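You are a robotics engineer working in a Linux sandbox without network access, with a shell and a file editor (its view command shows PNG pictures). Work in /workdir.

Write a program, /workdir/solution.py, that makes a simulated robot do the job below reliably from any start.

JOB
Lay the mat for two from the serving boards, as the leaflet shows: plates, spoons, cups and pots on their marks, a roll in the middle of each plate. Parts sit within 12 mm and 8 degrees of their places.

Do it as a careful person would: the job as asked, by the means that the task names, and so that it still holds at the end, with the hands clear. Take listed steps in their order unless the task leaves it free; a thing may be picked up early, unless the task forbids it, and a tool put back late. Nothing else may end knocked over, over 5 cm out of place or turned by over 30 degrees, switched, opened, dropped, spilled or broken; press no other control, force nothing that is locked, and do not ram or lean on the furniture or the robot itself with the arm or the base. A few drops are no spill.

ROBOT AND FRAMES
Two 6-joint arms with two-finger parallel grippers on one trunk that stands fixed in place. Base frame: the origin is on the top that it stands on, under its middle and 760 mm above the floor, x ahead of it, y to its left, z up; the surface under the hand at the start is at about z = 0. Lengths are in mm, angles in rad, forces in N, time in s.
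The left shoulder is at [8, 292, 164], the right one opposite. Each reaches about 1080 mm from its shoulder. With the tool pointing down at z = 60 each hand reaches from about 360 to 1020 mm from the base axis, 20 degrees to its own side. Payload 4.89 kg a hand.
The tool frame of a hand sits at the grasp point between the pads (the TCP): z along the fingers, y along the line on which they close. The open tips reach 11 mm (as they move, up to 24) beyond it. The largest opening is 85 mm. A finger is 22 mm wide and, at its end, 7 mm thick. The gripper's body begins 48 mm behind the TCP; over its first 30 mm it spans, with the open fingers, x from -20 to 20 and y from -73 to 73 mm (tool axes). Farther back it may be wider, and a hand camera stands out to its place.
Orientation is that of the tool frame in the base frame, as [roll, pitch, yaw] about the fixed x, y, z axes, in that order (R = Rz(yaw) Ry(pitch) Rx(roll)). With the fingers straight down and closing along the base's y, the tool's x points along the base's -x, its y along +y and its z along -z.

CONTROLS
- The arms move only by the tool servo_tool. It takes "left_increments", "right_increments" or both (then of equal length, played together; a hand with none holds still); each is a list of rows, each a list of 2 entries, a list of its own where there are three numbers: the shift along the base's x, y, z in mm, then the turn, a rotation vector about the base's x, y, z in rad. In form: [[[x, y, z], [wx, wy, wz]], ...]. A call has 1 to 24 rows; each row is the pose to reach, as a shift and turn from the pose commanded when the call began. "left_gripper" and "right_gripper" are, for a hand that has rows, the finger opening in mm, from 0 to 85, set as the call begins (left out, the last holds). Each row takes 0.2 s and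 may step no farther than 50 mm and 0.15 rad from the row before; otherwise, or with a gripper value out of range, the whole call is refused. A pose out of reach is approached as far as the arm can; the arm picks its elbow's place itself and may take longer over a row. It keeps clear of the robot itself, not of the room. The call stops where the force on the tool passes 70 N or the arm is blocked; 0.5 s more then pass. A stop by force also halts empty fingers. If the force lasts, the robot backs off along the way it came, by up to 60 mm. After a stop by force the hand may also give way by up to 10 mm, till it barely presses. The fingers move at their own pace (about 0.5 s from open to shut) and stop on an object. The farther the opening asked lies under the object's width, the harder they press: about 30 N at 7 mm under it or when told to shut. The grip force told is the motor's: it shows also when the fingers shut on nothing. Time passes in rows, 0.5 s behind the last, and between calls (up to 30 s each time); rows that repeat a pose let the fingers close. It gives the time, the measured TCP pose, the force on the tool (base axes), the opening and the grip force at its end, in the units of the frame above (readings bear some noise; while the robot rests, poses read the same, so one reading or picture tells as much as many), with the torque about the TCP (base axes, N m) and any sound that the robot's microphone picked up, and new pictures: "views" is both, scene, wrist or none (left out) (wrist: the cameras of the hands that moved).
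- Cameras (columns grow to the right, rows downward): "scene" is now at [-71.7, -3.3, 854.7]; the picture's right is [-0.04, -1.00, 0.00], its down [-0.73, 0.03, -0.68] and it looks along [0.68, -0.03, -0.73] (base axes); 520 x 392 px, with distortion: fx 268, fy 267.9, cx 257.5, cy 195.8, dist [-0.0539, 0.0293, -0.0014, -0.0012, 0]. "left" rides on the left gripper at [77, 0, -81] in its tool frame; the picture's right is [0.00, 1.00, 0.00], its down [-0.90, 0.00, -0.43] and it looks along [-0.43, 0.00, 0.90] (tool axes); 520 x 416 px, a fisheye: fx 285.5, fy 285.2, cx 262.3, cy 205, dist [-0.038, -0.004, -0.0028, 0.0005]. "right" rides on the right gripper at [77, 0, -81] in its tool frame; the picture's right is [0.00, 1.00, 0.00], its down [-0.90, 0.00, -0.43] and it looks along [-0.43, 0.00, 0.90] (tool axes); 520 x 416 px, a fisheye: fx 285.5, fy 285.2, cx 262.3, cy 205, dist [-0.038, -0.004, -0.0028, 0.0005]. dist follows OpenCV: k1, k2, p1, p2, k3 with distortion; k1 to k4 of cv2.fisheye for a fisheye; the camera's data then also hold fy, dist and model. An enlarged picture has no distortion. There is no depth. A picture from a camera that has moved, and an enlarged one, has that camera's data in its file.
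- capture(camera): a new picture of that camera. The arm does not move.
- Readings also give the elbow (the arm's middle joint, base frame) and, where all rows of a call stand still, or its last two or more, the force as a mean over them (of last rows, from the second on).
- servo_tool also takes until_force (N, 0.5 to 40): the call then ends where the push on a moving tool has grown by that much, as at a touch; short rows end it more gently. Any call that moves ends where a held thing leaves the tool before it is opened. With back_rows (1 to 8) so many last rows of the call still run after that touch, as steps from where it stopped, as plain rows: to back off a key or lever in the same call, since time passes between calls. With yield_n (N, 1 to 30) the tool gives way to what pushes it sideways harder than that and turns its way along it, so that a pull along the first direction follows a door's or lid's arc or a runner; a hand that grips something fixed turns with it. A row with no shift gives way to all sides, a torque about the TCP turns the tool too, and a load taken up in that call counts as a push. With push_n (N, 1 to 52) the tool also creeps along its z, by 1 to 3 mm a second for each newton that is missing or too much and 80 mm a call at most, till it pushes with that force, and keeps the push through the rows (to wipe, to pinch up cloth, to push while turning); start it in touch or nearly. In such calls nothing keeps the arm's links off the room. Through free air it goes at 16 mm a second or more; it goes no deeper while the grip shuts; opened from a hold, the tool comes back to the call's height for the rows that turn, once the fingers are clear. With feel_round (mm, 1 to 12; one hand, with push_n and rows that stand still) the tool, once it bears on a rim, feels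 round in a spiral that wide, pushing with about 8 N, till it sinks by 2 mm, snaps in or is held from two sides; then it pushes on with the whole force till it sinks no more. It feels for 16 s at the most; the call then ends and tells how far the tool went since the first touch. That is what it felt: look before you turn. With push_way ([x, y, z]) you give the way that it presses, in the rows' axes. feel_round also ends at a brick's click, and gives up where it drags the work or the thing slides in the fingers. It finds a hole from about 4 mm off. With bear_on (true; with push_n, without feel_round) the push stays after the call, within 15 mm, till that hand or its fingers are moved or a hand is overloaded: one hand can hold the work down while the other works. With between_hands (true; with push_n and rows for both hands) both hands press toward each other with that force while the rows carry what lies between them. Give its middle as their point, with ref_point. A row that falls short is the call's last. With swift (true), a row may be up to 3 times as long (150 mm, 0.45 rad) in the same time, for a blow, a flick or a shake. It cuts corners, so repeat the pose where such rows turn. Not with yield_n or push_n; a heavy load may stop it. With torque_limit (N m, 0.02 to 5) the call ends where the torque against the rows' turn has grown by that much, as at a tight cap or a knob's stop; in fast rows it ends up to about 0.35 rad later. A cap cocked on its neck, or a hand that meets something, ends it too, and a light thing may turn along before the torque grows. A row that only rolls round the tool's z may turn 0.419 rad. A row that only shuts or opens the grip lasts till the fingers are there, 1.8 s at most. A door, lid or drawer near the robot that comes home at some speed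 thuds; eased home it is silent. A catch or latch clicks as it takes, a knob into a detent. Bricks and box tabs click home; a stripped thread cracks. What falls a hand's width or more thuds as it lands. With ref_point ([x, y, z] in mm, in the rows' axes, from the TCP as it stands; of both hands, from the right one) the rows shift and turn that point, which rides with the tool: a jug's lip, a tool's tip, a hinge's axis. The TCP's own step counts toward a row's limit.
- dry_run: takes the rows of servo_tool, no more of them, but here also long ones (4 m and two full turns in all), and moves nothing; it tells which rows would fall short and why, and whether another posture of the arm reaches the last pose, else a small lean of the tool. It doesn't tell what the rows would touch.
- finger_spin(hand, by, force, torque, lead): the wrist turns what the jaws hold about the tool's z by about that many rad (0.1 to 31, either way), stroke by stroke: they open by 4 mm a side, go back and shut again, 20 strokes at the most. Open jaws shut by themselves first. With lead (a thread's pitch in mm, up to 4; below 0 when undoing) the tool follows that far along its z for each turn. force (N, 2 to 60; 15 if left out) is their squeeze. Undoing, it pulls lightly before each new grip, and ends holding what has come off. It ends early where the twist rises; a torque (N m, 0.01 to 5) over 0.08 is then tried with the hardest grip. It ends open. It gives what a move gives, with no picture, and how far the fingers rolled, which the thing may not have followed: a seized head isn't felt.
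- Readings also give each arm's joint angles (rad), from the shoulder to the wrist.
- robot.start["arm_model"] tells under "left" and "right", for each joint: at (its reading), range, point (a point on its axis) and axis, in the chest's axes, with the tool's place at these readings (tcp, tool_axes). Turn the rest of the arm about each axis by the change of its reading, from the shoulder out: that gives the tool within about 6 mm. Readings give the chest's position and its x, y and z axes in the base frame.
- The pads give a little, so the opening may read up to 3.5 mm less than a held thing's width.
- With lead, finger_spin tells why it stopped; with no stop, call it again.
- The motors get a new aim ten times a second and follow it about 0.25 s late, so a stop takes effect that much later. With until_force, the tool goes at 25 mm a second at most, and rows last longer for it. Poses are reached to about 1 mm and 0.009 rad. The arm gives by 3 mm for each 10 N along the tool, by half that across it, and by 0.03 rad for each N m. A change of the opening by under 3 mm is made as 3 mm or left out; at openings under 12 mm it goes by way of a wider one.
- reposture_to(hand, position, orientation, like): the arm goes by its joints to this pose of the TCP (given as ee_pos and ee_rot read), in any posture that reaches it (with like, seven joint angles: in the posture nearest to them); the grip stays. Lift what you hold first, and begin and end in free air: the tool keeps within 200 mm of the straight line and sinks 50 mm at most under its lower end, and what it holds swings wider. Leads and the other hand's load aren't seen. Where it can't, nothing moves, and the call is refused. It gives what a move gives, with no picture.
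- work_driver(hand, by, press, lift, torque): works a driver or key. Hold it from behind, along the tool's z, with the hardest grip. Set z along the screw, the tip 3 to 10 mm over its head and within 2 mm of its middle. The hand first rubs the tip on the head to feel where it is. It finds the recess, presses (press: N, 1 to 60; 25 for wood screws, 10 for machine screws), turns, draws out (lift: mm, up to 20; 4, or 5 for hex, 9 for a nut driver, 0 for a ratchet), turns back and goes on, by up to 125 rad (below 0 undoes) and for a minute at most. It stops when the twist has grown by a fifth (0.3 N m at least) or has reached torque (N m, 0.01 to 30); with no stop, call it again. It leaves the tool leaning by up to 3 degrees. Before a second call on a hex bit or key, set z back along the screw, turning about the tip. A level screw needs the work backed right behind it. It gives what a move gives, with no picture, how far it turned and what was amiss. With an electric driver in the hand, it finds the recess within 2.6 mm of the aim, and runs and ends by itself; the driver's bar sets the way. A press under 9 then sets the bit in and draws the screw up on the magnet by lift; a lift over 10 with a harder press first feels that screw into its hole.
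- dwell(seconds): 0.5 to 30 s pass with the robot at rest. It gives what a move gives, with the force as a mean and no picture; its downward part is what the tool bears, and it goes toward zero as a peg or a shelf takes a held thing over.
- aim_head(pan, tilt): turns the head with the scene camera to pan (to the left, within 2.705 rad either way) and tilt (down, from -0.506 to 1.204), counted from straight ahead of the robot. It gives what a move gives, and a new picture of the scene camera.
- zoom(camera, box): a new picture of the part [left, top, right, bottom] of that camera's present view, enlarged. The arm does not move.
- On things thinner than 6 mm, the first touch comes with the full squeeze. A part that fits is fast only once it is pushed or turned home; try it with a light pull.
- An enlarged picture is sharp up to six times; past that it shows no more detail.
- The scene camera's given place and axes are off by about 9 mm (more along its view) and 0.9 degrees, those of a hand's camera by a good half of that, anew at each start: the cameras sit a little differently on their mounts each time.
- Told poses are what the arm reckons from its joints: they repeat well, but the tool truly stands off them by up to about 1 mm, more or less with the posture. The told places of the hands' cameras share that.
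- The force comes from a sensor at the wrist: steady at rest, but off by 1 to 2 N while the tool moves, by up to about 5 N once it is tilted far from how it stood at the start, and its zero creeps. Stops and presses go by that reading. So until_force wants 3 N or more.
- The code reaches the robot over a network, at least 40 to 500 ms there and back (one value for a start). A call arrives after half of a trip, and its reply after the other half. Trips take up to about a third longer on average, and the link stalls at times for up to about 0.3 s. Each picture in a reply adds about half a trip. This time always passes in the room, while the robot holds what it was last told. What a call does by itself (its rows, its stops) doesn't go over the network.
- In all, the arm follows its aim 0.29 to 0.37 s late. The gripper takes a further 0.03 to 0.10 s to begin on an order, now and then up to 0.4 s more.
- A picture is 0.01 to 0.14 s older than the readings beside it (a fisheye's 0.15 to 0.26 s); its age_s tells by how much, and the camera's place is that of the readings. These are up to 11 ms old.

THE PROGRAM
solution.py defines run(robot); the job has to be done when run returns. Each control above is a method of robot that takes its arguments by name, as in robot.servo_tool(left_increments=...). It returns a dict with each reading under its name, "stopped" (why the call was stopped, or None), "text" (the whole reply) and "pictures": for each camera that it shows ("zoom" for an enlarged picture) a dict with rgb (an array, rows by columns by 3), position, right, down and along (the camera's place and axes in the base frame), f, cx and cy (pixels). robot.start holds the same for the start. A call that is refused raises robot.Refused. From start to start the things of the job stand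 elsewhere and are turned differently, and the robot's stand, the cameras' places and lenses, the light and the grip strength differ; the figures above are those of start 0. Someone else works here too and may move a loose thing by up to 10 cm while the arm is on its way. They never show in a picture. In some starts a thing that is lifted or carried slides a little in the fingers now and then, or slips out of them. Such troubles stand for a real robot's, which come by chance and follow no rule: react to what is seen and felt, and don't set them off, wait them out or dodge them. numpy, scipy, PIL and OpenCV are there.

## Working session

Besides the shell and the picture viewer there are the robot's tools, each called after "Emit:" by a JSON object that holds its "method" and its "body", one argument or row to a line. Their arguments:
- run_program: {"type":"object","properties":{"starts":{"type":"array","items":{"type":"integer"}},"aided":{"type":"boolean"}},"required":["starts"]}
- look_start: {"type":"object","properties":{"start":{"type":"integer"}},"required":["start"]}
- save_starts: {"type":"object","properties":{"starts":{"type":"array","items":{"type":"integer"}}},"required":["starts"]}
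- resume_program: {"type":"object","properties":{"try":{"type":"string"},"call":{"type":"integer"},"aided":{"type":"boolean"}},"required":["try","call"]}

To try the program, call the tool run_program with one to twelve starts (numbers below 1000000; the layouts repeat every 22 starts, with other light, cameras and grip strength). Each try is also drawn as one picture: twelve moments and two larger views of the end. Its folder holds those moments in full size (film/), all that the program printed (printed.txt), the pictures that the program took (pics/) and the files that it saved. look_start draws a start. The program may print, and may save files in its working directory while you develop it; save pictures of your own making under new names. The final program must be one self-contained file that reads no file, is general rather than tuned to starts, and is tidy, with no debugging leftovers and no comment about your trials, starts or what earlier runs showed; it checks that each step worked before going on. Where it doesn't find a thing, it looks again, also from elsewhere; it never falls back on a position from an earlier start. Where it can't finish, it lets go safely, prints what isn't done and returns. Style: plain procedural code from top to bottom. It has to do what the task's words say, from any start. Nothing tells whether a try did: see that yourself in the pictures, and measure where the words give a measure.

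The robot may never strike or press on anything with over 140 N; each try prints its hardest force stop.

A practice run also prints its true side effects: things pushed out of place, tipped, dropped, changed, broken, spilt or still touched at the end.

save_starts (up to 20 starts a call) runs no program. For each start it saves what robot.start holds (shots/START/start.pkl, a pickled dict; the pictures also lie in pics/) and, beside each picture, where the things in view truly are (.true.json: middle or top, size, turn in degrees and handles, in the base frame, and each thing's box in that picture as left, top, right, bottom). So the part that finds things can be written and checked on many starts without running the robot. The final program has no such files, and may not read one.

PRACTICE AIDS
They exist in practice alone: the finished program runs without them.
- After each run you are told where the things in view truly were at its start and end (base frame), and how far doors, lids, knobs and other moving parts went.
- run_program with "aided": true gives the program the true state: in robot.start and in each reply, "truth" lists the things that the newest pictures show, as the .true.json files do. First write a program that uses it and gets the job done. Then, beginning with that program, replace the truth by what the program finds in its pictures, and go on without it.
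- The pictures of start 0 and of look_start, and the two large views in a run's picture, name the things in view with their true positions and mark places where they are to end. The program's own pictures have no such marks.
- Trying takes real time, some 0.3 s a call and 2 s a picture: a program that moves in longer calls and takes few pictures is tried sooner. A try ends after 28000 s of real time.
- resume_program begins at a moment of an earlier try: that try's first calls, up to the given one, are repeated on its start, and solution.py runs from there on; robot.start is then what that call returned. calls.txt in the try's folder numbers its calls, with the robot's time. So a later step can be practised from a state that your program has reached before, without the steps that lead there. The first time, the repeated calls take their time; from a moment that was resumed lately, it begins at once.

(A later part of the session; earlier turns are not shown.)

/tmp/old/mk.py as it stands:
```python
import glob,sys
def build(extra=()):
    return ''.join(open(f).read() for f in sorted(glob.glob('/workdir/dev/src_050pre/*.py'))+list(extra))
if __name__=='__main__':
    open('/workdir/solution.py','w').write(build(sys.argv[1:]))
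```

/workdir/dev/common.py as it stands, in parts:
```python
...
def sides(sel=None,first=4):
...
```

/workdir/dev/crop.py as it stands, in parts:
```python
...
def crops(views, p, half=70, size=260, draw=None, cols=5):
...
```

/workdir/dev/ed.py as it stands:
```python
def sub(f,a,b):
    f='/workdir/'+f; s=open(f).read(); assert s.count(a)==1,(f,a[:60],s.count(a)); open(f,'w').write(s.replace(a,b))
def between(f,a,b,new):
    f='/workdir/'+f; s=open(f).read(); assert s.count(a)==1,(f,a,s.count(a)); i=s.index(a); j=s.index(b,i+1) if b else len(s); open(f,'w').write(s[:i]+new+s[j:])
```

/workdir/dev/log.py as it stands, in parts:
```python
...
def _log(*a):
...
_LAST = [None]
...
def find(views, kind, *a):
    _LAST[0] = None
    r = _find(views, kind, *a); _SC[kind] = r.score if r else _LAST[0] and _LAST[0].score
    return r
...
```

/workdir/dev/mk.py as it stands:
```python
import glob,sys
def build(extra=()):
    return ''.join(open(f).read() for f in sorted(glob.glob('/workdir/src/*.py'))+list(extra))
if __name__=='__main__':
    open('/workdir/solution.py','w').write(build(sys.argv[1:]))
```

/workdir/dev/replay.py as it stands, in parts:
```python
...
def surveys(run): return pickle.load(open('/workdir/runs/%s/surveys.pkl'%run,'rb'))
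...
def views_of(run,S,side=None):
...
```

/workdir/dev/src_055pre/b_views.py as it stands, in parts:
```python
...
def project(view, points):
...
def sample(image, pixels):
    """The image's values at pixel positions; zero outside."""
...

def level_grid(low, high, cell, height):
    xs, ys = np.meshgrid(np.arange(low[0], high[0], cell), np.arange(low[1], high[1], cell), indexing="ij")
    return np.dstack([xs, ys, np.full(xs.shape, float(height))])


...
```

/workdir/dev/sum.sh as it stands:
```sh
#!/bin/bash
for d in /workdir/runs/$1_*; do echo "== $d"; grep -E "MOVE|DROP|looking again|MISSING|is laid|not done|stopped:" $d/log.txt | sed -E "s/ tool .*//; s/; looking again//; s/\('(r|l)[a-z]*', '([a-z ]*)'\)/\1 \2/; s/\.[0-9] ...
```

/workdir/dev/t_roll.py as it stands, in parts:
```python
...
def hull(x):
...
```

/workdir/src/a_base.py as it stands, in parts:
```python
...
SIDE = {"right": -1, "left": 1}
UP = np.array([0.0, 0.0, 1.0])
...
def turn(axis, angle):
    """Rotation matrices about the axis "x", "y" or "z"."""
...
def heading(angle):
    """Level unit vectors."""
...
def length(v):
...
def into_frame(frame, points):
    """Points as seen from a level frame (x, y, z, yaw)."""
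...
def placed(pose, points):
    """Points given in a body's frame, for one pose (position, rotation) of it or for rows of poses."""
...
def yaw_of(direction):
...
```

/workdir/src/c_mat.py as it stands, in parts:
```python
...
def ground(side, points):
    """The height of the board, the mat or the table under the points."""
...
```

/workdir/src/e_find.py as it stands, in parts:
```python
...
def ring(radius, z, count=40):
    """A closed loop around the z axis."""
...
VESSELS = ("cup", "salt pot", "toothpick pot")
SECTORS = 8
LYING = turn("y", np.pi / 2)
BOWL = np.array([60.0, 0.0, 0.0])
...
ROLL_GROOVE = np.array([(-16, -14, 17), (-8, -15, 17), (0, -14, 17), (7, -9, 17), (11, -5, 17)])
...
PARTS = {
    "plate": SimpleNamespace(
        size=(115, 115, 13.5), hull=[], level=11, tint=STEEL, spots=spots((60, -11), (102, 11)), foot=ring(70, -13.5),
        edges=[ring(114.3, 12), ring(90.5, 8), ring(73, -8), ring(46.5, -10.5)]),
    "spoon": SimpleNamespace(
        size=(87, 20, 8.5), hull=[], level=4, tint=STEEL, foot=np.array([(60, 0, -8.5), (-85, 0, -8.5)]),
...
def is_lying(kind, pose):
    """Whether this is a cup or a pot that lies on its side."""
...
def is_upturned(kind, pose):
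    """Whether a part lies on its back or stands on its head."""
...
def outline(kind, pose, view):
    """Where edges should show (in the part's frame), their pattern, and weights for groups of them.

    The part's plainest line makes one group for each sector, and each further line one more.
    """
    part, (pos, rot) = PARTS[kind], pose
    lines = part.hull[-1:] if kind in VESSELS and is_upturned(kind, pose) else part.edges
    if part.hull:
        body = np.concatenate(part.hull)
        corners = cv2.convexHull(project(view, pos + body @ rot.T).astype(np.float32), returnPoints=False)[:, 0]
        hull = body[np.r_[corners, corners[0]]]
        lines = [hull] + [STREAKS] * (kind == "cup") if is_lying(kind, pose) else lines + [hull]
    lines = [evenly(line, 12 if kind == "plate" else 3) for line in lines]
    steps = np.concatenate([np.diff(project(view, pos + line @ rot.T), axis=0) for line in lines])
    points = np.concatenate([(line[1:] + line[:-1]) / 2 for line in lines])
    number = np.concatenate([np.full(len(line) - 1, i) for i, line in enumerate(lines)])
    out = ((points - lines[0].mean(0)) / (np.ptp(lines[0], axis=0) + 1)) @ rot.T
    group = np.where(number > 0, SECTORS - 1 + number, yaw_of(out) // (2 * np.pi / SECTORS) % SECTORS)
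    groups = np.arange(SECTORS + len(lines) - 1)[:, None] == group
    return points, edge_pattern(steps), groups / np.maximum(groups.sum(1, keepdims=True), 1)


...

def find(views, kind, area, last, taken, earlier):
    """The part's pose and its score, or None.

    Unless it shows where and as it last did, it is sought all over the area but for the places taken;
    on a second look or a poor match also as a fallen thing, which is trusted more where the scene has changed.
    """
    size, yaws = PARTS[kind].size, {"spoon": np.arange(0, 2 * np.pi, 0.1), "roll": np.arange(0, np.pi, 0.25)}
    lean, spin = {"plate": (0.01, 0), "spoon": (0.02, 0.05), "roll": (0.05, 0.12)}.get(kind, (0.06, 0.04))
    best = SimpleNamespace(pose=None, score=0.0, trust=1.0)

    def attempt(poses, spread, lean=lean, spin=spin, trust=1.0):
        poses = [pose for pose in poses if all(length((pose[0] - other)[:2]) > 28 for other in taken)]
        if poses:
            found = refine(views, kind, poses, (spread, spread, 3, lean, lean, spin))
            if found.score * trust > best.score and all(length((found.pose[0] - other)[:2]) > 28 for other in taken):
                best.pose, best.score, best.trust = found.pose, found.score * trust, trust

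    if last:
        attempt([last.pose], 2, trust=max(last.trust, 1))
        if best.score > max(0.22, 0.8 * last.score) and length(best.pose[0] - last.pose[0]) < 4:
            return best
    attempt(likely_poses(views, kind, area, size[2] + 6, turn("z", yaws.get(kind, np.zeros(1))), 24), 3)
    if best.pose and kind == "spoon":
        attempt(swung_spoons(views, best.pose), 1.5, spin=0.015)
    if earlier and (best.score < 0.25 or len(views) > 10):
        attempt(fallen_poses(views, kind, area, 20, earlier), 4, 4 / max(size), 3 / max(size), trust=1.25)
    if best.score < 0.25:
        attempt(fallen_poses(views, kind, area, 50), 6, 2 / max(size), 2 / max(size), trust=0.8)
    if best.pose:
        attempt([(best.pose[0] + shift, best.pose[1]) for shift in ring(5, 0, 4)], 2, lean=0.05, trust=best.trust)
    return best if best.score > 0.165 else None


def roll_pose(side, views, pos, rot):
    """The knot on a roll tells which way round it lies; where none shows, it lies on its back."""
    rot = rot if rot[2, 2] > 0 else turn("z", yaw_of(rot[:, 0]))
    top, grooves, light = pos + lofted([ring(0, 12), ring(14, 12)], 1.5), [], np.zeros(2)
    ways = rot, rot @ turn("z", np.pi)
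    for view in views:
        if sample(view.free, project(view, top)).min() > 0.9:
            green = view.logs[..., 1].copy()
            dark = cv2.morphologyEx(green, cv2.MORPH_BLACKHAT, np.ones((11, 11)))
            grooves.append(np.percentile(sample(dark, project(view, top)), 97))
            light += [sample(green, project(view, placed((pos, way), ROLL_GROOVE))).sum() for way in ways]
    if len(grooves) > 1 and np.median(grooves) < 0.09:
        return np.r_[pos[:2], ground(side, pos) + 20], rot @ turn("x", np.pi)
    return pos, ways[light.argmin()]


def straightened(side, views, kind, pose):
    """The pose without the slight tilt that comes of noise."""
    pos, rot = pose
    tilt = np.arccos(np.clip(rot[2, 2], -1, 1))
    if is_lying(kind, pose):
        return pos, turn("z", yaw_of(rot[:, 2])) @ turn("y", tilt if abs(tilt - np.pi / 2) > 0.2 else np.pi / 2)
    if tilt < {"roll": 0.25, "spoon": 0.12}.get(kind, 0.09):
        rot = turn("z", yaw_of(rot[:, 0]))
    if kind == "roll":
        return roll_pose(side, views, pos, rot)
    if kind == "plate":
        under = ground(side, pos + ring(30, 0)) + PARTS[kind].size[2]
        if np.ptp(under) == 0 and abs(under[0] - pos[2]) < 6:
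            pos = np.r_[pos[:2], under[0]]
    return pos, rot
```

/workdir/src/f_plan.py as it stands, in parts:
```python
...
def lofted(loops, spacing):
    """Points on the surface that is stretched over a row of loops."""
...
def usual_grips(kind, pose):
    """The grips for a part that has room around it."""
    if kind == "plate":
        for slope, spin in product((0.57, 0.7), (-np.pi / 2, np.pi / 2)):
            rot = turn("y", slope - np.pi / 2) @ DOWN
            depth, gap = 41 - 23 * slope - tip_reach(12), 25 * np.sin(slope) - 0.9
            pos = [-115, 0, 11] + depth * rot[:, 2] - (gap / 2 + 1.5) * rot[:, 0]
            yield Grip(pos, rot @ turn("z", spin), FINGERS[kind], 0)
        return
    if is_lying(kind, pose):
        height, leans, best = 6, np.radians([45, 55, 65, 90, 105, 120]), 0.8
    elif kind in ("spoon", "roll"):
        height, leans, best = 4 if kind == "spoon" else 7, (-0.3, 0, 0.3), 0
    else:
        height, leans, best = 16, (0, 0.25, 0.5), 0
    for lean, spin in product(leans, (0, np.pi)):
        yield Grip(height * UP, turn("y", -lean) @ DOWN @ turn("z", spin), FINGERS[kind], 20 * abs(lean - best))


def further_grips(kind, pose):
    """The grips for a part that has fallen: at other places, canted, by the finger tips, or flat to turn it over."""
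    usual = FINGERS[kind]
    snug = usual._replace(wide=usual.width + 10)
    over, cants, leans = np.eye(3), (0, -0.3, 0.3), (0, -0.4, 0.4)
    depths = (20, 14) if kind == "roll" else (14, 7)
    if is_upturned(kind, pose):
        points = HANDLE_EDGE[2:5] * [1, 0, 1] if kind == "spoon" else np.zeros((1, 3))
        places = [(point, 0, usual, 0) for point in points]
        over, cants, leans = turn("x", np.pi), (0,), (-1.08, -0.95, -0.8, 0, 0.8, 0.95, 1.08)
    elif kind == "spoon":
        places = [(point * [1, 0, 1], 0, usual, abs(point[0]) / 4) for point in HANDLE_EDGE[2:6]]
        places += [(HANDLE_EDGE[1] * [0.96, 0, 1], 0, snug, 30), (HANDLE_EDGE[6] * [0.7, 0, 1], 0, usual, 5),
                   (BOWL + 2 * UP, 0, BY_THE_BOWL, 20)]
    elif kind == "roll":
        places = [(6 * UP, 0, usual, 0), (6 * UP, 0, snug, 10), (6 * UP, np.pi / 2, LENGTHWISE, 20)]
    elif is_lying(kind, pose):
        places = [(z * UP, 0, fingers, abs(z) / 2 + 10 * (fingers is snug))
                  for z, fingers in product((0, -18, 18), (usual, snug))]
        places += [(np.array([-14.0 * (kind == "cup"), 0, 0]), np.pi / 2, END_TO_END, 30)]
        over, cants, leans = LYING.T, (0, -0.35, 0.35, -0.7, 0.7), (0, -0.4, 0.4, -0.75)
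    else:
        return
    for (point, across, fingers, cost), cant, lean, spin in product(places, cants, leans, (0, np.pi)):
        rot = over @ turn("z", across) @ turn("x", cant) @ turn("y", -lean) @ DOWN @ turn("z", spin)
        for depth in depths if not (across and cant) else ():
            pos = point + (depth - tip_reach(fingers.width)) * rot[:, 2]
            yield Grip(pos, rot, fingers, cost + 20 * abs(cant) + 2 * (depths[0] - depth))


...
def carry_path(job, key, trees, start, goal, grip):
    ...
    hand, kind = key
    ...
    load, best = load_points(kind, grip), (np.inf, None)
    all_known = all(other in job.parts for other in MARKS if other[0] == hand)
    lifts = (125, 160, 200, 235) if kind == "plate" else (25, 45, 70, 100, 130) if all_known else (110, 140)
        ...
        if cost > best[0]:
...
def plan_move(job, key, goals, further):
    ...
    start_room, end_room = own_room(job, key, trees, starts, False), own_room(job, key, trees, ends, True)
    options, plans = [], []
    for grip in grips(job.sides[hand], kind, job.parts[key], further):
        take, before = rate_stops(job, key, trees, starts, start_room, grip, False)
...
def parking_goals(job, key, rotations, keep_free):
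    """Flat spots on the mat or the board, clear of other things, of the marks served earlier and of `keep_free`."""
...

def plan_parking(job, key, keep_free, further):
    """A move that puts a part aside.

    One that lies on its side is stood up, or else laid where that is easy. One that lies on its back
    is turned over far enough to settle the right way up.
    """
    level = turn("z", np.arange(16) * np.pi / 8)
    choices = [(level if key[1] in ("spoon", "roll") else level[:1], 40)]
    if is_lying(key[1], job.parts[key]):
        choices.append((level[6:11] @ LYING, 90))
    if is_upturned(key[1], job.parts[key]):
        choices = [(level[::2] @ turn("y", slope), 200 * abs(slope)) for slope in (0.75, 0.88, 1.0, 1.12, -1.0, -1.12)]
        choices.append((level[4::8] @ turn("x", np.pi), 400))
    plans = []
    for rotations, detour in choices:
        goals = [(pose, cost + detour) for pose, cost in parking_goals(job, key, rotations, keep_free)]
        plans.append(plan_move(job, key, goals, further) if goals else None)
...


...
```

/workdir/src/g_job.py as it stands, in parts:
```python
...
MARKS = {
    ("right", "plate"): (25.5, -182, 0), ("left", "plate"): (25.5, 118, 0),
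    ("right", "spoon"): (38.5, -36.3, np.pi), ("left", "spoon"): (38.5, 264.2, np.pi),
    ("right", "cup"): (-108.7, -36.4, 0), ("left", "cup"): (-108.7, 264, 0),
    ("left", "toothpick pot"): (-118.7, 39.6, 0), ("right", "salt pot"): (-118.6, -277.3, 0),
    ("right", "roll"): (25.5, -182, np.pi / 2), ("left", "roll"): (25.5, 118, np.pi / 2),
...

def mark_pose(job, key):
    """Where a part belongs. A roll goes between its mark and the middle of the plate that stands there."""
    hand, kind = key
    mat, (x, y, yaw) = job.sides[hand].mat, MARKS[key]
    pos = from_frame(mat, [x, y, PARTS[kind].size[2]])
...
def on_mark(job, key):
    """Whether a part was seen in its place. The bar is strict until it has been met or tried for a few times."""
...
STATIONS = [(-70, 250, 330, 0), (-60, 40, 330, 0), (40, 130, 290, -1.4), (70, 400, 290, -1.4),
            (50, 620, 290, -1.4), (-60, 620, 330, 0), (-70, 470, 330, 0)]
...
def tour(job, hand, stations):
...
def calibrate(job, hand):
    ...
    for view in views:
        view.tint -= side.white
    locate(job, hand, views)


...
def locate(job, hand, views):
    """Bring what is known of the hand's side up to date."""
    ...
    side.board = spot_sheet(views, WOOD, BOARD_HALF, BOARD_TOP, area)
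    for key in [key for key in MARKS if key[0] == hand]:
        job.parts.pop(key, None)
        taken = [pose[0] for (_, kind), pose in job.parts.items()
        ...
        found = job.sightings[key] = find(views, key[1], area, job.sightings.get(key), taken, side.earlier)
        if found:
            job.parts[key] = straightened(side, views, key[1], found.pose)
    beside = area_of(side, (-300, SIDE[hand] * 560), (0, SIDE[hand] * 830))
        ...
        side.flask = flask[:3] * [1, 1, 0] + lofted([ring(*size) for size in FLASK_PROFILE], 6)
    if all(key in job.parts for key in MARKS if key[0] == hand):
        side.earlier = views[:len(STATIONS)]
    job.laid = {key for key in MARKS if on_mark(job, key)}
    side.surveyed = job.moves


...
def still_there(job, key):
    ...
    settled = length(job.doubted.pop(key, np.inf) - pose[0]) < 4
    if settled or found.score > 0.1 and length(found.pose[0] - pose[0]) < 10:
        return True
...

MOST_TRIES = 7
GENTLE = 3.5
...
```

```bash
cd /workdir; python - <<'E'
exec(open('dev/ed.py').read())
F='src/e_find.py'
sub(F,'''    lines = part.hull[-1:] if kind in VESSELS and is_upturned(kind, pose) else part.edges
''','''    lines = [part.hull[-1] * [0.9, 0.9, 1]] if kind in VESSELS and is_upturned(kind, pose) else part.edges
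''')
between(F,'def find(views','    size, yaws =','''def find(views, kind, area, last, taken, earlier):
    """The part's likeliest pose and its score.

    Unless it stands where and as it last did, it is sought all over the area but for the places taken;
    on a second look or a poor match also as a fallen thing, which is trusted more where the scene has changed.
    """
''')
sub(F,'''    if last:
        attempt([last.pose], 2, trust=max(last.trust, 1))
        if best.score > max(0.22, 0.8 * last.score) and length(best.pose[0] - last.pose[0]) < 4:
            return best
''','''    if last and last.pose:
        attempt([last.pose], 2, trust=max(last.trust, 1))
        if (best.score > max(0.22, 0.8 * last.score) and length(best.pose[0] - last.pose[0]) < 4
                and not is_lying(kind, best.pose)):
            return best
''')
sub(F,'''    if best.pose:
        attempt([(best.pose[0] + shift, best.pose[1]) for shift in ring(5, 0, 4)], 2, lean=0.05, trust=best.trust)
    return best if best.score > 0.165 else None
''','''    if best.pose and is_lying(kind, best.pose):
        pos, rot = best.pose
        attempt([(pos + aside * np.cross(UP, rot[:, 2]) - sink * UP, rot @ turn("x", flip))
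                 for aside, sink, flip in product(range(-20, 21, 10), (0, 7), (0, np.pi))], 3, trust=best.trust)
    if best.pose:
        attempt([(best.pose[0] + shift, best.pose[1]) for shift in ring(5, 0, 4)], 2, lean=0.05, trust=best.trust)
    return best
''')
between(F,'def roll_pose','    if kind == "plate":\n        under','''def roll_pose(side, views, pos, rot):
    """The knot on a roll tells which way round it lies; where none shows, it lies on its back."""
    rot = rot if rot[2, 2] > 0 else turn("z", yaw_of(rot[:, 0]))
    top, grooves, light = pos + lofted([ring(0, 12), ring(14, 12)], 1.5), [], np.zeros(2)
    ways = rot, rot @ turn("z", np.pi)
    for view in seeing(views, top):
        green = view.logs[..., 1].copy()
        dark = cv2.morphologyEx(green, cv2.MORPH_BLACKHAT, np.ones((11, 11)))
        grooves.append(np.percentile(sample(dark, project(view, top)), 97))
        light += [sample(green, project(view, placed((pos, way), ROLL_GROOVE))).sum() for way in ways]
    if len(grooves) > 1 and np.median(grooves) < 0.09:
        return np.r_[pos[:2], ground(side, pos) + 20], rot @ turn("x", np.pi)
    return pos, ways[light.argmin()]


def shows_foot(views, kind, pose):
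    """Whether the upper end of a standing cup or salt pot is its foot, which alone can look quite plain."""
    height = PARTS[kind].size[2] - 2
    top = placed(pose, lofted([ring(0, height), ring(13, height)], 1.5))
    spreads = [np.ptp(np.percentile(sample(view.logs, project(view, top))[:, 1], (5, 95)))
               for view in seeing(views, top)]
    return sum(spread < 0.08 for spread in spreads) > len(spreads) / 5


def is_reversed(views, pose):
    """Whether a lying salt pot has its steel cap, which stands out from its white body, at the other end."""
    bands = placed(pose, ring(18, 0)[16:25] + np.array([-31, -28, -20, 10, 20, 28, 31])[:, None, None] * UP)
    contrast = np.zeros(len(bands))
    for view in seeing(views, bands):
        light = sample(view.logs, project(view, bands))[..., 1]
        contrast += np.abs(light - np.median(light[2:5], 0)).mean(1)
    return contrast[:2].sum() > contrast[-2:].sum()


def straightened(side, views, kind, pose):
    """The pose without the slight tilt that comes of noise, and with top and bottom told apart."""
    pos, rot = pose
    tilt = np.arccos(np.clip(rot[2, 2], -1, 1))
    if is_lying(kind, pose):
        rot = turn("z", yaw_of(rot[:, 2])) @ turn("y", tilt if abs(tilt - np.pi / 2) > 0.2 else np.pi / 2)
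        return pos, rot @ turn("x", np.pi) if kind == "salt pot" and is_reversed(views, (pos, rot)) else rot
    if tilt < {"roll": 0.25, "spoon": 0.12}.get(kind, 0.09):
        rot = turn("z", yaw_of(rot[:, 0]))
    if kind == "roll":
        return roll_pose(side, views, pos, rot)
    if kind in ("cup", "salt pot") and shows_foot(views, kind, pose):
        return np.r_[pos[:2], ground(side, pos) + PARTS[kind].size[2]], turn("x", np.pi)
''')
sub('src/b_views.py','''def level_grid(''','''def seeing(views, points):
    """The views that see all the points."""
    return [view for view in views if sample(view.free, project(view, points)).min() > 0.9]


def level_grid(''')
F='src/f_plan.py'
sub(F,'''    else:
        height, leans, best = 16, (0, 0.25, 0.5), 0
''','''    elif is_upturned(kind, pose):
        height, leans, best = -6, np.radians([120, 135, 150]), 2.3
    else:
        height, leans, best = 16, (0, 0.25, 0.5), 0
''')
sub(F,'''    if is_upturned(kind, pose):
        points =''','''    if is_upturned(kind, pose) and kind not in VESSELS:
        points =''')
between(F,'def plan_parking','    plans = []\n    for rotations, detour','''def plan_parking(job, key, keep_free, further):
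    """A move that puts a part aside.

    A cup or a pot is stood up, or else laid on its side where standing it up is easy. A spoon or
    a roll that lies on its back is turned over far enough to settle the right way up.
    """
    kind, pose, level = key[1], job.parts[key], turn("z", np.arange(16) * np.pi / 8)
    choices = [(level if kind in ("spoon", "roll") else level[:1], 40)]
    if is_lying(kind, pose):
        choices.append((level[6:11] @ LYING, 90))
    elif is_upturned(kind, pose) and kind in VESSELS:
        choices = [(level[4:13] @ LYING, 90)]
    elif is_upturned(kind, pose):
        choices = [(level[::2] @ turn("y", slope), 200 * abs(slope)) for slope in (0.75, 0.88, 1.0, 1.12, -1.0, -1.12)]
        choices.append((level[4::8] @ turn("x", np.pi), 400))
''')
sub(F,'''        goals = [(pose, cost + detour) for pose, cost in parking_goals(job, key, rotations, keep_free)]''','''        goals = [(goal, cost + detour) for goal, cost in parking_goals(job, key, rotations, keep_free)]''')
F='src/g_job.py'
sub(F,'''        view.tint -= side.white
    locate(job, hand, views)
''','''        view.tint -= side.white
    study(job, hand, views)
''')
sub(F,'''        if found:
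            job.parts[key]''','''        if found.score > FAIR_MATCH:
            job.parts[key]''')
sub(F,'''    for key in [key for key in MARKS if key[0] == hand]:
        job.parts.pop''','''    for key in SERVED[hand]:
        job.parts.pop''')
sub(F,'''    if all(key in job.parts for key in MARKS if key[0] == hand):
        side.earlier = views[:len(STATIONS)]
    job.laid = {key for key in MARKS if on_mark(job, key)}
    side.surveyed = job.moves
''','''

def fallen(job, hand):
    return [key for key in SERVED[hand] if key in job.parts and job.parts[key][1][2, 2] < 0.7]


def study(job, hand, views):
    """Locate the parts, with a closer look from several sides at any that is hard to see, or is or was fallen."""
    side, doubtful = job.sides[hand], fallen(job, hand)
    locate(job, hand, views)
    doubtful += fallen(job, hand) + [key for key in SERVED[hand] if job.sightings[key].score < GOOD_MATCH]
    places = [job.sightings[key].pose[0] for key in dict.fromkeys(doubtful) if job.sightings[key].pose]
    if places:
        stations = []
        for place, yaw in product(places[:2], (-1.4, -0.5, 0.5, 1.4)):
            x, y, _ = into_frame(side.mat, place) * [1, SIDE[hand], 1] - 120 * heading(yaw)
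            stations.append((x, y, 330, yaw))
        locate(job, hand, views + tour(job, hand, stations + STATIONS[-1:]))
    if all(key in job.parts for key in SERVED[hand]):
        side.earlier = views[:len(STATIONS)]
        for view in side.earlier:
            del view.tint, view.edges
    job.laid = {key for key in MARKS if on_mark(job, key)}
    side.surveyed = job.moves
''')
sub(F,'''            locate(job, hand, views)
            if all(key in job.parts or job.tries[key] >= MOST_TRIES for key in MARKS if key[0] == hand):''','''            study(job, hand, views)
            if all(key in job.parts or job.tries[key] >= MOST_TRIES for key in SERVED[hand]):''')
sub(F,'''}


def mark_pose''','''}
SERVED = {hand: [key for key in MARKS if key[0] == hand] for hand in SIDE}


def mark_pose''')
sub('src/f_plan.py','''all(other in job.parts for other in MARKS if other[0] == hand)''','''all(other in job.parts for other in SERVED[hand])''')
F='src/e_find.py'
sub(F,'''SECTORS = 8
''','''FAIR_MATCH, GOOD_MATCH = 0.165, 0.25
SECTORS = 8
''')
sub(F,'''(best.score < 0.25 or len(views) > 10)''','''(best.score < GOOD_MATCH or len(views) > 10)''')
sub(F,'''    if best.score < 0.25:''','''    if best.score < GOOD_MATCH:''')
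sub('dev/log.py','''_SC[kind] = r.score if r else _LAST[0] and _LAST[0].score''','''_SC[kind] = r.score''')
E
grep -h -E "^\[[0-9]+\] +(plate|spoon|cup|salt pot|toothpick pot|roll) " runs/056_*/log.txt runs/043_*/log.txt | sed -E 's/^\[[0-9]+\] +//; s/\[.*sc / /' | awk '{s=$NF; if(s=="ON")s=$(NF-1); n[$1]++; if(s<0.25)l[$1]++; if(s<0.22)m[$1]++} END{for(k in n)print k,n[k],l[k],m[k]}'
```

```text
roll 333  
toothpick 146 7 5
plate 333  
salt 187  
cup 310 21 10
spoon 333 19 15
```

```bash
cd /workdir; cat > dev/x_flip.py <<'E'


# ---- development: stand cups and the salt pot on their heads on purpose, then let the program put that right
_straightened = straightened
_FLIPPED = set()
def straightened(side, views, kind, pose):
    pos, rot = _straightened(side, views, kind, pose)
    key = id(side), kind
    if kind not in ("cup", "salt pot") or key in _FLIPPED:
        return pos, rot
    if is_upturned(kind, (pos, rot)):
        _FLIPPED.add(key); _log("FLIPPED", kind)
        return pos, rot
    return pos, rot @ turn("x", np.pi)
print = _log
MOST_TRIES = 9
E
python dev/mk.py dev/log.py; python -c "import ast;ast.parse(open('solution.py').read())"
```

```text
(no output)
```

Emit:
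{"method": "run_program", "body": {
  "starts": [98,120]
}}

```text
start 98: the program ran to its end; ended at 1292 s after 533 calls; force stops 0; side effects: none; picture: runs/057_start98/film.png
truly, at the start (base frame, mm): dinner plate middle [645.0, -608.0, 22.0], turned 88.0 degrees; table spoon middle [761.0, -380.0, 14.0], turned -82.0 degrees; steel cup middle [894.0, -366.0, 44.0], turned 80.0 degrees; bread roll middle [855.0, -480.0, 28.0], turned 180.0 degrees; salt pot middle [876.0, -600.0, 45.0], turned 116.0 degrees; dinner plate middle [620.0, 458.0, 22.0], turned 0.0 degrees; table spoon middle [720.0, 305.0, 16.0], turned 180.0 degrees; steel cup middle [582.0, 225.0, 25.0], turned 156.0 degrees; bread roll middle [806.0, 505.0, 28.0], turned -27.0 degrees; toothpick pot middle [787.0, 407.0, 45.0], turned -88.0 degrees; table laying leaflet middle [535.0, -40.0, 143.0], turned 90.0 degrees; left serving board middle [725.0, -510.0, 4.0], turned 90.0 degrees; red cloth middle [408.0, -651.0, 13.0], its own corners [[357.0, -520.0, 3.0], [330.0, -669.0, 6.0], [351.0, -742.0, 23.0], [466.0, -549.0, 21.0]], 51% lying open; bag of rolls middle [253.0, 80.0, 30.0]; printed table mat middle [760.0, -40.0, 2.0], turned 90.0 degrees; pot holder middle [292.0, 287.0, 9.0]
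truly, at the end (base frame, mm): dinner plate middle [784.0, -224.0, 18.0], turned 105.0 degrees; table spoon middle [798.0, -76.0, 12.0], turned 180.0 degrees; steel cup middle [654.0, -76.0, 40.0], turned 106.0 degrees; bread roll middle [785.0, -225.0, 27.0], turned 90.0 degrees; salt pot middle [642.0, -316.0, 41.0], turned 141.0 degrees; dinner plate middle [790.0, 78.0, 18.0], turned 31.0 degrees; table spoon middle [798.0, 224.0, 12.0], turned -180.0 degrees; steel cup middle [648.0, 222.0, 40.0], turned -141.0 degrees; bread roll middle [787.0, 79.0, 27.0], turned 91.0 degrees; toothpick pot middle [642.0, -3.0, 41.0], turned -121.0 degrees; orange flask middle [600.0, 655.0, 124.0], turned -90.0 degrees; left serving board middle [725.0, -510.0, 4.0], turned 90.0 degrees; right serving board middle [740.0, 430.0, 4.0], turned 90.0 degrees; red cloth middle [408.0, -651.0, 13.0], its own corners [[357.0, -520.0, 3.0], [330.0, -669.0, 6.0], [351.0, -742.0, 23.0], [466.0, -549.0, 21.0]], 51% lying open
the cup is not where it was seen; looking again
the cup is not where it was seen; looking again
the mat is laid

start 120: the program ran to its end; ended at 1165 s after 496 calls; force stops 0; side effects: none; picture: runs/057_start120/film.png
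truly, at the start (base frame, mm): dinner plate middle [645.0, -608.0, 22.0], turned 88.0 degrees; table spoon middle [761.0, -380.0, 14.0], turned -82.0 degrees; steel cup middle [894.0, -366.0, 44.0], turned 80.0 degrees; bread roll middle [855.0, -480.0, 28.0], turned 180.0 degrees; salt pot middle [876.0, -600.0, 45.0], turned 116.0 degrees; dinner plate middle [620.0, 458.0, 22.0], turned 0.0 degrees; table spoon middle [720.0, 305.0, 16.0], turned 180.0 degrees; steel cup middle [582.0, 225.0, 25.0], turned 156.0 degrees; bread roll middle [806.0, 505.0, 28.0], turned -27.0 degrees; toothpick pot middle [787.0, 407.0, 45.0], turned -88.0 degrees; table laying leaflet middle [535.0, -40.0, 143.0], turned 90.0 degrees; printed table mat middle [760.0, -40.0, 2.0], turned 90.0 degrees; right serving board middle [740.0, 430.0, 4.0], turned 90.0 degrees; left serving board middle [725.0, -510.0, 4.0], turned 90.0 degrees; pot holder middle [292.0, 287.0, 9.0]; bag of snacks middle [296.0, -96.0, 32.0]
truly, at the end (base frame, mm): dinner plate middle [785.0, -224.0, 18.0], turned 104.0 degrees; table spoon middle [799.0, -77.0, 12.0], turned 180.0 degrees; steel cup middle [653.0, -76.0, 40.0], turned 113.0 degrees; bread roll middle [785.0, -225.0, 27.0], turned 91.0 degrees; salt pot middle [642.0, -316.0, 41.0], turned 131.0 degrees; dinner plate middle [787.0, 78.0, 18.0], turned 31.0 degrees; table spoon middle [799.0, 223.0, 12.0], turned 180.0 degrees; steel cup middle [649.0, 220.0, 40.0], turned 18.0 degrees; bread roll middle [787.0, 76.0, 27.0], turned 89.0 degrees; toothpick pot middle [642.0, -4.0, 41.0], turned -119.0 degrees; orange flask middle [600.0, 655.0, 124.0], turned -90.0 degrees; left serving board middle [725.0, -510.0, 4.0], turned 90.0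 degrees; right serving board middle [740.0, 430.0, 4.0], turned 90.0 degrees; drinking bottle middle [570.0, 785.0, 117.0], turned -90.0 degrees
the spoon is not where it was seen; looking again
the cup is not where it was seen; looking again
the mat is laid
```

```bash
cd /workdir; for s in 98 120; do echo == $s; grep -E "locate left|MOVE \('left', 'cup|TROUBLE|close look False|  cup  .*\[ ?[56][0-9.]* +2" runs/057_start$s/log.txt | sed -E "s/ board .*//; s/ tool .*//; s/ +/ /g" | cut -c1-120; done; OMP_NUM_THREADS=1 python dev/ends.py '057_*'
```

```text
== 98
[38] locate left 14.7s clock 74.0
[38] cup [562.9 225.9 29.1] yaw 92.1 tilt 90 sc 0.17 
[49] locate left 11.6s clock 109.4
[49] cup [581.9 226. 25.5] yaw -92.6 tilt 90 sc 0.22 
[127] locate left 10.6s clock 302.3
[127] cup [582.3 225.9 26.3] yaw -94.0 tilt 90 sc 0.23 
[137] locate left 11.9s clock 330.1
[137] cup [581.8 225.7 25.4] yaw -93.5 tilt 90 sc 0.28 
[189] locate left 12.5s clock 450.9
[189] cup [563.4 227.2 34.1] yaw 90.1 tilt 90 sc 0.21 
[199] locate left 16.3s clock 480.6
[199] cup [582.3 226.1 26.1] yaw -95.6 tilt 90 sc 0.26 
[225] MOVE ('left', 'cup') cost 156 [582.3 226.1 26.1] -> [629.8 340.3 35.3]
[250] locate left 7.6s clock 614.1
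[260] locate left 14.2s clock 639.2
[260] MOVE ('left', 'cup') cost 39 [627.7 340.4 32.4] -> [651.5 224.1 40. ]
[263] close look False [-3. -3. -0.5] 0.07
[264] TROUBLE the cup is not where it was seen
[292] locate left 12.7s clock 708.1
[302] locate left 17.5s clock 739.0
[302] MOVE ('left', 'cup') cost 39 [627.5 340.5 32.7] -> [651.5 224.1 40. ]
[327] locate left 8.1s clock 807.3
[327] cup [657.3 227.2 29.4] yaw 31.3 tilt 90 sc 0.29 
[337] locate left 14.1s clock 832.5
[337] cup [657.9 226.8 32.4] yaw 30.7 tilt 90 sc 0.32 
[337] MOVE ('left', 'cup') cost 41 [657.9 226.8 32.4] -> [651.5 224.1 40. ]
[340] close look False [ 1.4 3.3 -0.5] 0.06
[341] TROUBLE the cup is not where it was seen
[370] locate left 14.0s clock 908.4
[370] cup [657.3 227.2 28. ] yaw 29.8 tilt 90 sc 0.29 
[380] locate left 18.4s clock 940.6
[380] cup [658.1 227.6 29.1] yaw 29.9 tilt 90 sc 0.29 
[380] MOVE ('left', 'cup') cost 43 [658.1 227.6 29.1] -> [651.5 224.1 40. ]
[406] locate left 2.9s clock 1018.2
[406] cup [646.2 222.9 37. ] yaw -150.0 tilt 0 sc 0.46 ON 
[416] locate left 1.9s clock 1038.4
[416] cup [646.4 222.8 37.6] yaw -149.0 tilt 0 sc 0.41 ON 
[441] locate left 2.3s clock 1098.4
[441] cup [646.5 222.8 36.5] yaw -149.4 tilt 0 sc 0.44 ON 
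[519] locate left 2.1s clock 1267.5
[519] cup [646.4 223. 36.5] yaw -147.6 tilt 0 sc 0.45 ON 
== 120
[38] locate left 15.4s clock 71.1
[38] cup [561.3 211.9 25.9] yaw -95.8 tilt 90 sc 0.18 
[49] locate left 11.5s clock 106.5
[49] cup [581. 223.2 24.5] yaw -93.2 tilt 90 sc 0.24 
[127] locate left 11.4s clock 297.7
[127] cup [581.9 224.2 27.2] yaw -94.7 tilt 90 sc 0.24 
[137] locate left 12.3s clock 325.8
[137] cup [581.5 223.9 26.3] yaw -94.1 tilt 90 sc 0.30 
[167] close look False [-6.3 14.1 -0.5] 0.03
[168] TROUBLE the spoon is not where it was seen
[196] locate left 22.6s clock 449.1
[196] cup [581.9 223.5 25.7] yaw -94.5 tilt 90 sc 0.27 
[206] locate left 16.5s clock 489.4
[206] cup [581.8 223.6 25.2] yaw -94.2 tilt 90 sc 0.29 
[231] locate left 14.6s clock 552.9
[231] cup [582.2 224.5 27.7] yaw -94.6 tilt 90 sc 0.24 
[241] locate left 14.5s clock 584.1
[241] cup [581.6 223.9 26.2] yaw -94.6 tilt 90 sc 0.29 
[267] MOVE ('left', 'cup') cost 156 [581.6 223.9 26.2] -> [629.5 338.3 35.3]
[292] locate left 3.7s clock 713.7
[302] locate left 12.7s clock 734.0
[302] MOVE ('left', 'cup') cost 39 [632.7 329.3 29.9] -> [650.9 222.3 40. ]
[305] close look False [ 2.8 1.9 -1. ] 0.09
[306] TROUBLE the cup is not where it was seen
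[334] locate left 12.0s clock 799.5
[344] locate left 17.9s clock 829.1
[344] MOVE ('left', 'cup') cost 39 [632.6 329.8 33.1] -> [650.9 222.3 40. ]
[369] locate left 2.8s clock 896.6
[369] cup [648.1 219.2 37.8] yaw -0.4 tilt 0 sc 0.44 ON 
[379] locate left 1.9s clock 916.0
[379] cup [647.5 219. 37.3] yaw -1.0 tilt 0 sc 0.39 ON 
[404] locate left 2.2s clock 975.2
[404] cup [647.3 219. 37.5] yaw -1.8 tilt 0 sc 0.43 ON 
[482] locate left 1.9s clock 1142.0
[482] cup [647.4 218.7 37.4] yaw -4.4 tilt 0 sc 0.42 ON 
```

View /workdir/v/ends.png

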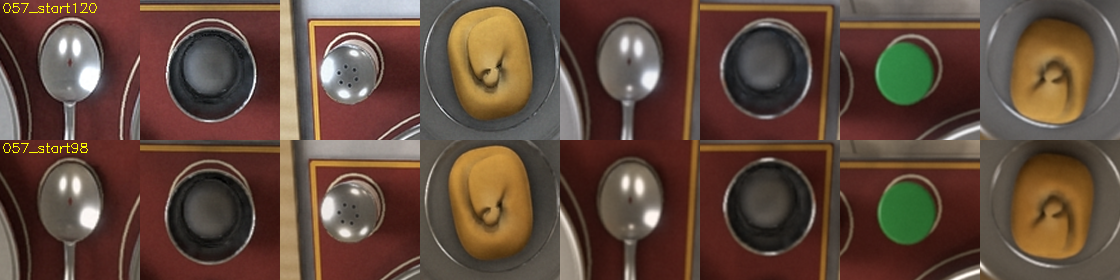

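```bash
cd /workdir; grep -E "^\[(22[5-9]|23[0-9]|30[2-9]|31[0-5]|38[0-9]|39[0-4])\]" runs/057_start98/log.txt | grep -v -E "plate|spoon|roll|tooth|print|locate" | cut -c1-200; echo; grep -E "^\[(34[4-9]|35[0-7])\]" runs/057_start120/log.txt | grep -v -E "plate|spoon|roll|tooth|print|locate" | cut -c1-200; cat > dev/t_l10.py <<'E'
exec(open('/workdir/dev/crop.py').read().split("if __name__")[0])
run='057_start98'; SS=surveys(run); print([(i,S['hand'][0],len(S['pics'])) for i,S in enumerate(SS)])
out=[]
for i,S in enumerate(SS):
    pose=S['parts'].get(('left','cup'))
    if S['hand']=='left' and len(S['pics'])==19 :
        views=views_of(run,S); print(i,pose[0],pose[1][:,2]*10)
        out.append(crops(views[-5:-1],pose[0],60,300,[('cup',pose,(0,255,0))],cols=4)[:300])
cv2.imwrite('/workdir/v/crop.png',np.vstack(out))
E
OMP_NUM_THREADS=1 python dev/t_l10.py
```

```text
[225]      cup           [654. -79.  38.] yaw 166.5 tilt 6 sc 0.47 ON 
[225]      salt pot      [ 875.  -600.2   45.2] yaw -9.6 tilt 0 sc 0.45    
[225] MOVE ('left', 'cup') cost 156 [582.3 226.1  26.1] -> [629.8 340.3  35.3] tool [582.5 228.6  32.1] [-0.4 -3.9 -9.2] [631.6 342.1  41.3] [-2.8 -2.8 -9.2] lift 34
[227]     servo l 11 uf 3.5 pos [582.7 228.4  77.3] F [ 0.6 -0.2  0.9] w 74.0 ff 0.1 |  []
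[228]     close look True [-1.2 -3.8  0.2] 0.23
[229]     servo l 13 uf 3.5 pos [582.3 228.4  32.5] F [ 0.6 -0.3  0.5] w 74.0 ff 0.0 |  []
[230]     servo l 4 uf None pos [582.2 228.4  32.7] F [ 0.8 -0.5  1. ] w 52.0 ff 33.1 |  []
[234]     servo l 5 uf 3.5 pos [631.4 342.5  40.6] F [0.7 0.6 2.3] w 52.0 ff 33.3 | stopped in row 5 (left hand): the force on the tool changed by as much []
[235]     servo l 4 uf None pos [631.4 342.5  40.6] F [0.5 0.  1.5] w 66.8 ff 0.1 |  []
[302]      cup           [627.5 340.5  32.7] yaw -132.7 tilt 90 sc 0.27    
[302] MOVE ('left', 'cup') cost 39 [627.5 340.5  32.7] -> [651.5 224.1  40. ] tool [623.4 336.1  32.7] [ 2.9  3.1 -9.1] [651.5 224.1  46. ] [-7.9 -4.5 -4.2] lift 32
[304]     servo l 11 uf 3.5 pos [623.5 336.   77.3] F [-0.2 -0.2  0.6] w 74.4 ff 0.1 |  []
[305]     close look True [ 0.7 -0.4 -0.3] 0.07
[306]     servo l 13 uf 3.5 pos [624.2 336.2  32.6] F [-0.3 -0.1  0.3] w 74.4 ff 0.2 |  []
[307]     servo l 4 uf None pos [624.1 336.2  32.7] F [-0.1  0.3  0.7] w 52.8 ff 32.8 |  []
[311]     servo l 6 uf 3.5 pos [651.4 224.2  49.1] F [ 1.  -0.5  1.9] w 52.0 ff 30.4 | stopped in row 6 (left hand): the force on the tool changed by as much []
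[312]     servo l 4 uf None pos [651.7 224.4  49.2] F [ 1.  -0.8  2.2] w 66.0 ff 0.2 |  []
[380]      cup           [658.1 227.6  29.1] yaw 29.9 tilt 90 sc 0.29    
[380] MOVE ('left', 'cup') cost 43 [658.1 227.6  29.1] -> [651.5 224.1  40. ] tool [663.3 230.6  29.1] [-6.1 -3.5 -7.1] [651.5 224.1  46. ] [-6.1 -3.5 -7.1] lift 56
[382]     servo l 12 uf 3.5 pos [663.5 230.6  73.7] F [0.7 0.2 1.8] w 74.0 ff 0.1 |  []
[383]     close look True [-1.3  2.9 -0.2] 0.06
[384]     servo l 13 uf 3.5 pos [663.3 230.8  29.5] F [ 0.4 -0.1  1.8] w 74.0 ff 0.0 |  []
[385]     servo l 4 uf None pos [663.5 230.9  29.7] F [ 0.8 -0.3  2.7] w 53.6 ff 28.4 |  []
[390]     servo l 9 uf 3.5 pos [651.6 223.4  48.5] F [0.4 0.2 1.7] w 54.0 ff 29.3 | stopped in row 9 (left hand): the force on the tool changed by as much []
[391]     servo l 4 uf None pos [651.6 223.4  48.4] F [0.7 0.3 1.5] w 66.0 ff 0.1 |  []

[344]      cup           [632.6 329.8  33.1] yaw -133.2 tilt 90 sc 0.27    
[344] MOVE ('left', 'cup') cost 39 [632.6 329.8  33.1] -> [650.9 222.3  40. ] tool [628.5 325.4  33.1] [ 2.9  3.1 -9.1] [650.9 222.3  46. ] [-7.8 -4.5 -4.2] lift 32
[346]     servo l 11 uf 3.5 pos [629.  325.4  77.9] F [-2.3 -1.1  0.4] w 74.5 ff 0.1 |  []
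[347]     close look True [ 1.6 -0.4 -0.4] 0.07
[348]     servo l 13 uf 3.5 pos [628.1 325.2  32.7] F [-1.8 -1.3  0. ] w 74.5 ff 0.1 |  []
[349]     servo l 4 uf None pos [628.1 325.2  32.8] F [-2.3 -1.4  0.3] w 53.3 ff 24.1 |  []
[352]     servo l 18 uf None pos [650.8 221.8  70.9] F [ 4.   1.8 -4.5] w 53.3 ff 24.3 |  []
[353]     servo l 5 uf 3.5 pos [650.5 221.7  50.2] F [ 3.6  1.5 -4.3] w 52.9 ff 23.6 | stopped in row 5 (left hand): the force on the tool changed by as much []
[354]     servo l 4 uf None pos [650.6 222.4  50.6] F [ 3.7  1.4 -3.8] w 65.5 ff 0.1 |  []
[355]     servo l 9 uf None pos [650.6 222.3 140.5] F [ 3.1  1.8 -4.1] w 65.5 ff 0.0 |  []
[(0, 'r', 8), (1, 'l', 8), (2, 'l', 13), (3, 'r', 7), (4, 'r', 7), (5, 'l', 7), (6, 'l', 12), (7, 'r', 7), (8, 'l', 7), (9, 'l', 12), (10, 'r', 7), (11, 'l', 7), (12, 'l', 12), (13, 'l', 14), (14, 'l', 19), (15, 'l', 7), (16, 'l', 12), (17, 'l', 14), (18, 'l', 19), (19, 'l', 7), (20, 'l', 12), (21, 'l', 7), (22, 'r', 7), (23, 'r', 7), (24, 'l', 7), (25, 'r', 7)]
14 [627.5 340.5  32.7] [-6.8 -7.3  0. ]
18 [658.1 227.6  29.1] [8.7 5.  0. ]
```

View /workdir/v/crop.png

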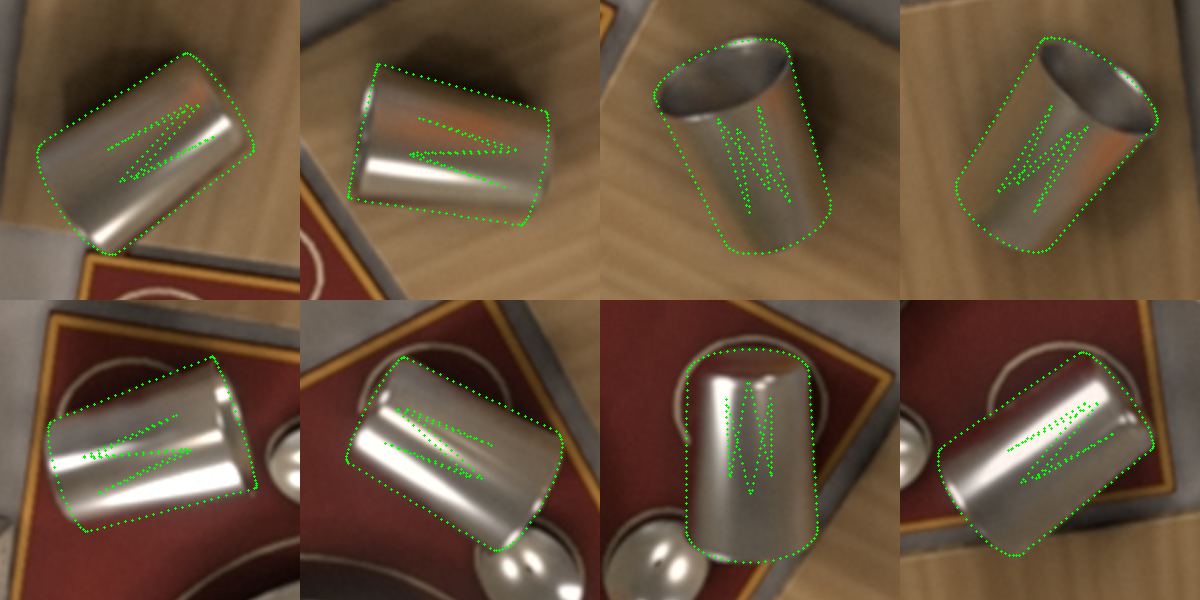

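```bash
cd /workdir; python - <<'E'
exec(open('dev/ed.py').read())
F='src/g_job.py'
sub(F,'''    if settled or found.score > 0.1 and length(found.pose[0] - pose[0]) < 10:''','''    if settled or found.score > (0.1 if pose[1][2, 2] > 0.7 else 0.05) and length(found.pose[0] - pose[0]) < 10:''')
sub(F,'MOST_TRIES = 7','MOST_TRIES = 9')
sub('dev/x_flip.py','MOST_TRIES = 9\n','')
E
python dev/mk.py dev/log.py dev/x_flip.py; python -c "import ast;ast.parse(open('solution.py').read())"
```

```text
(no output)
```

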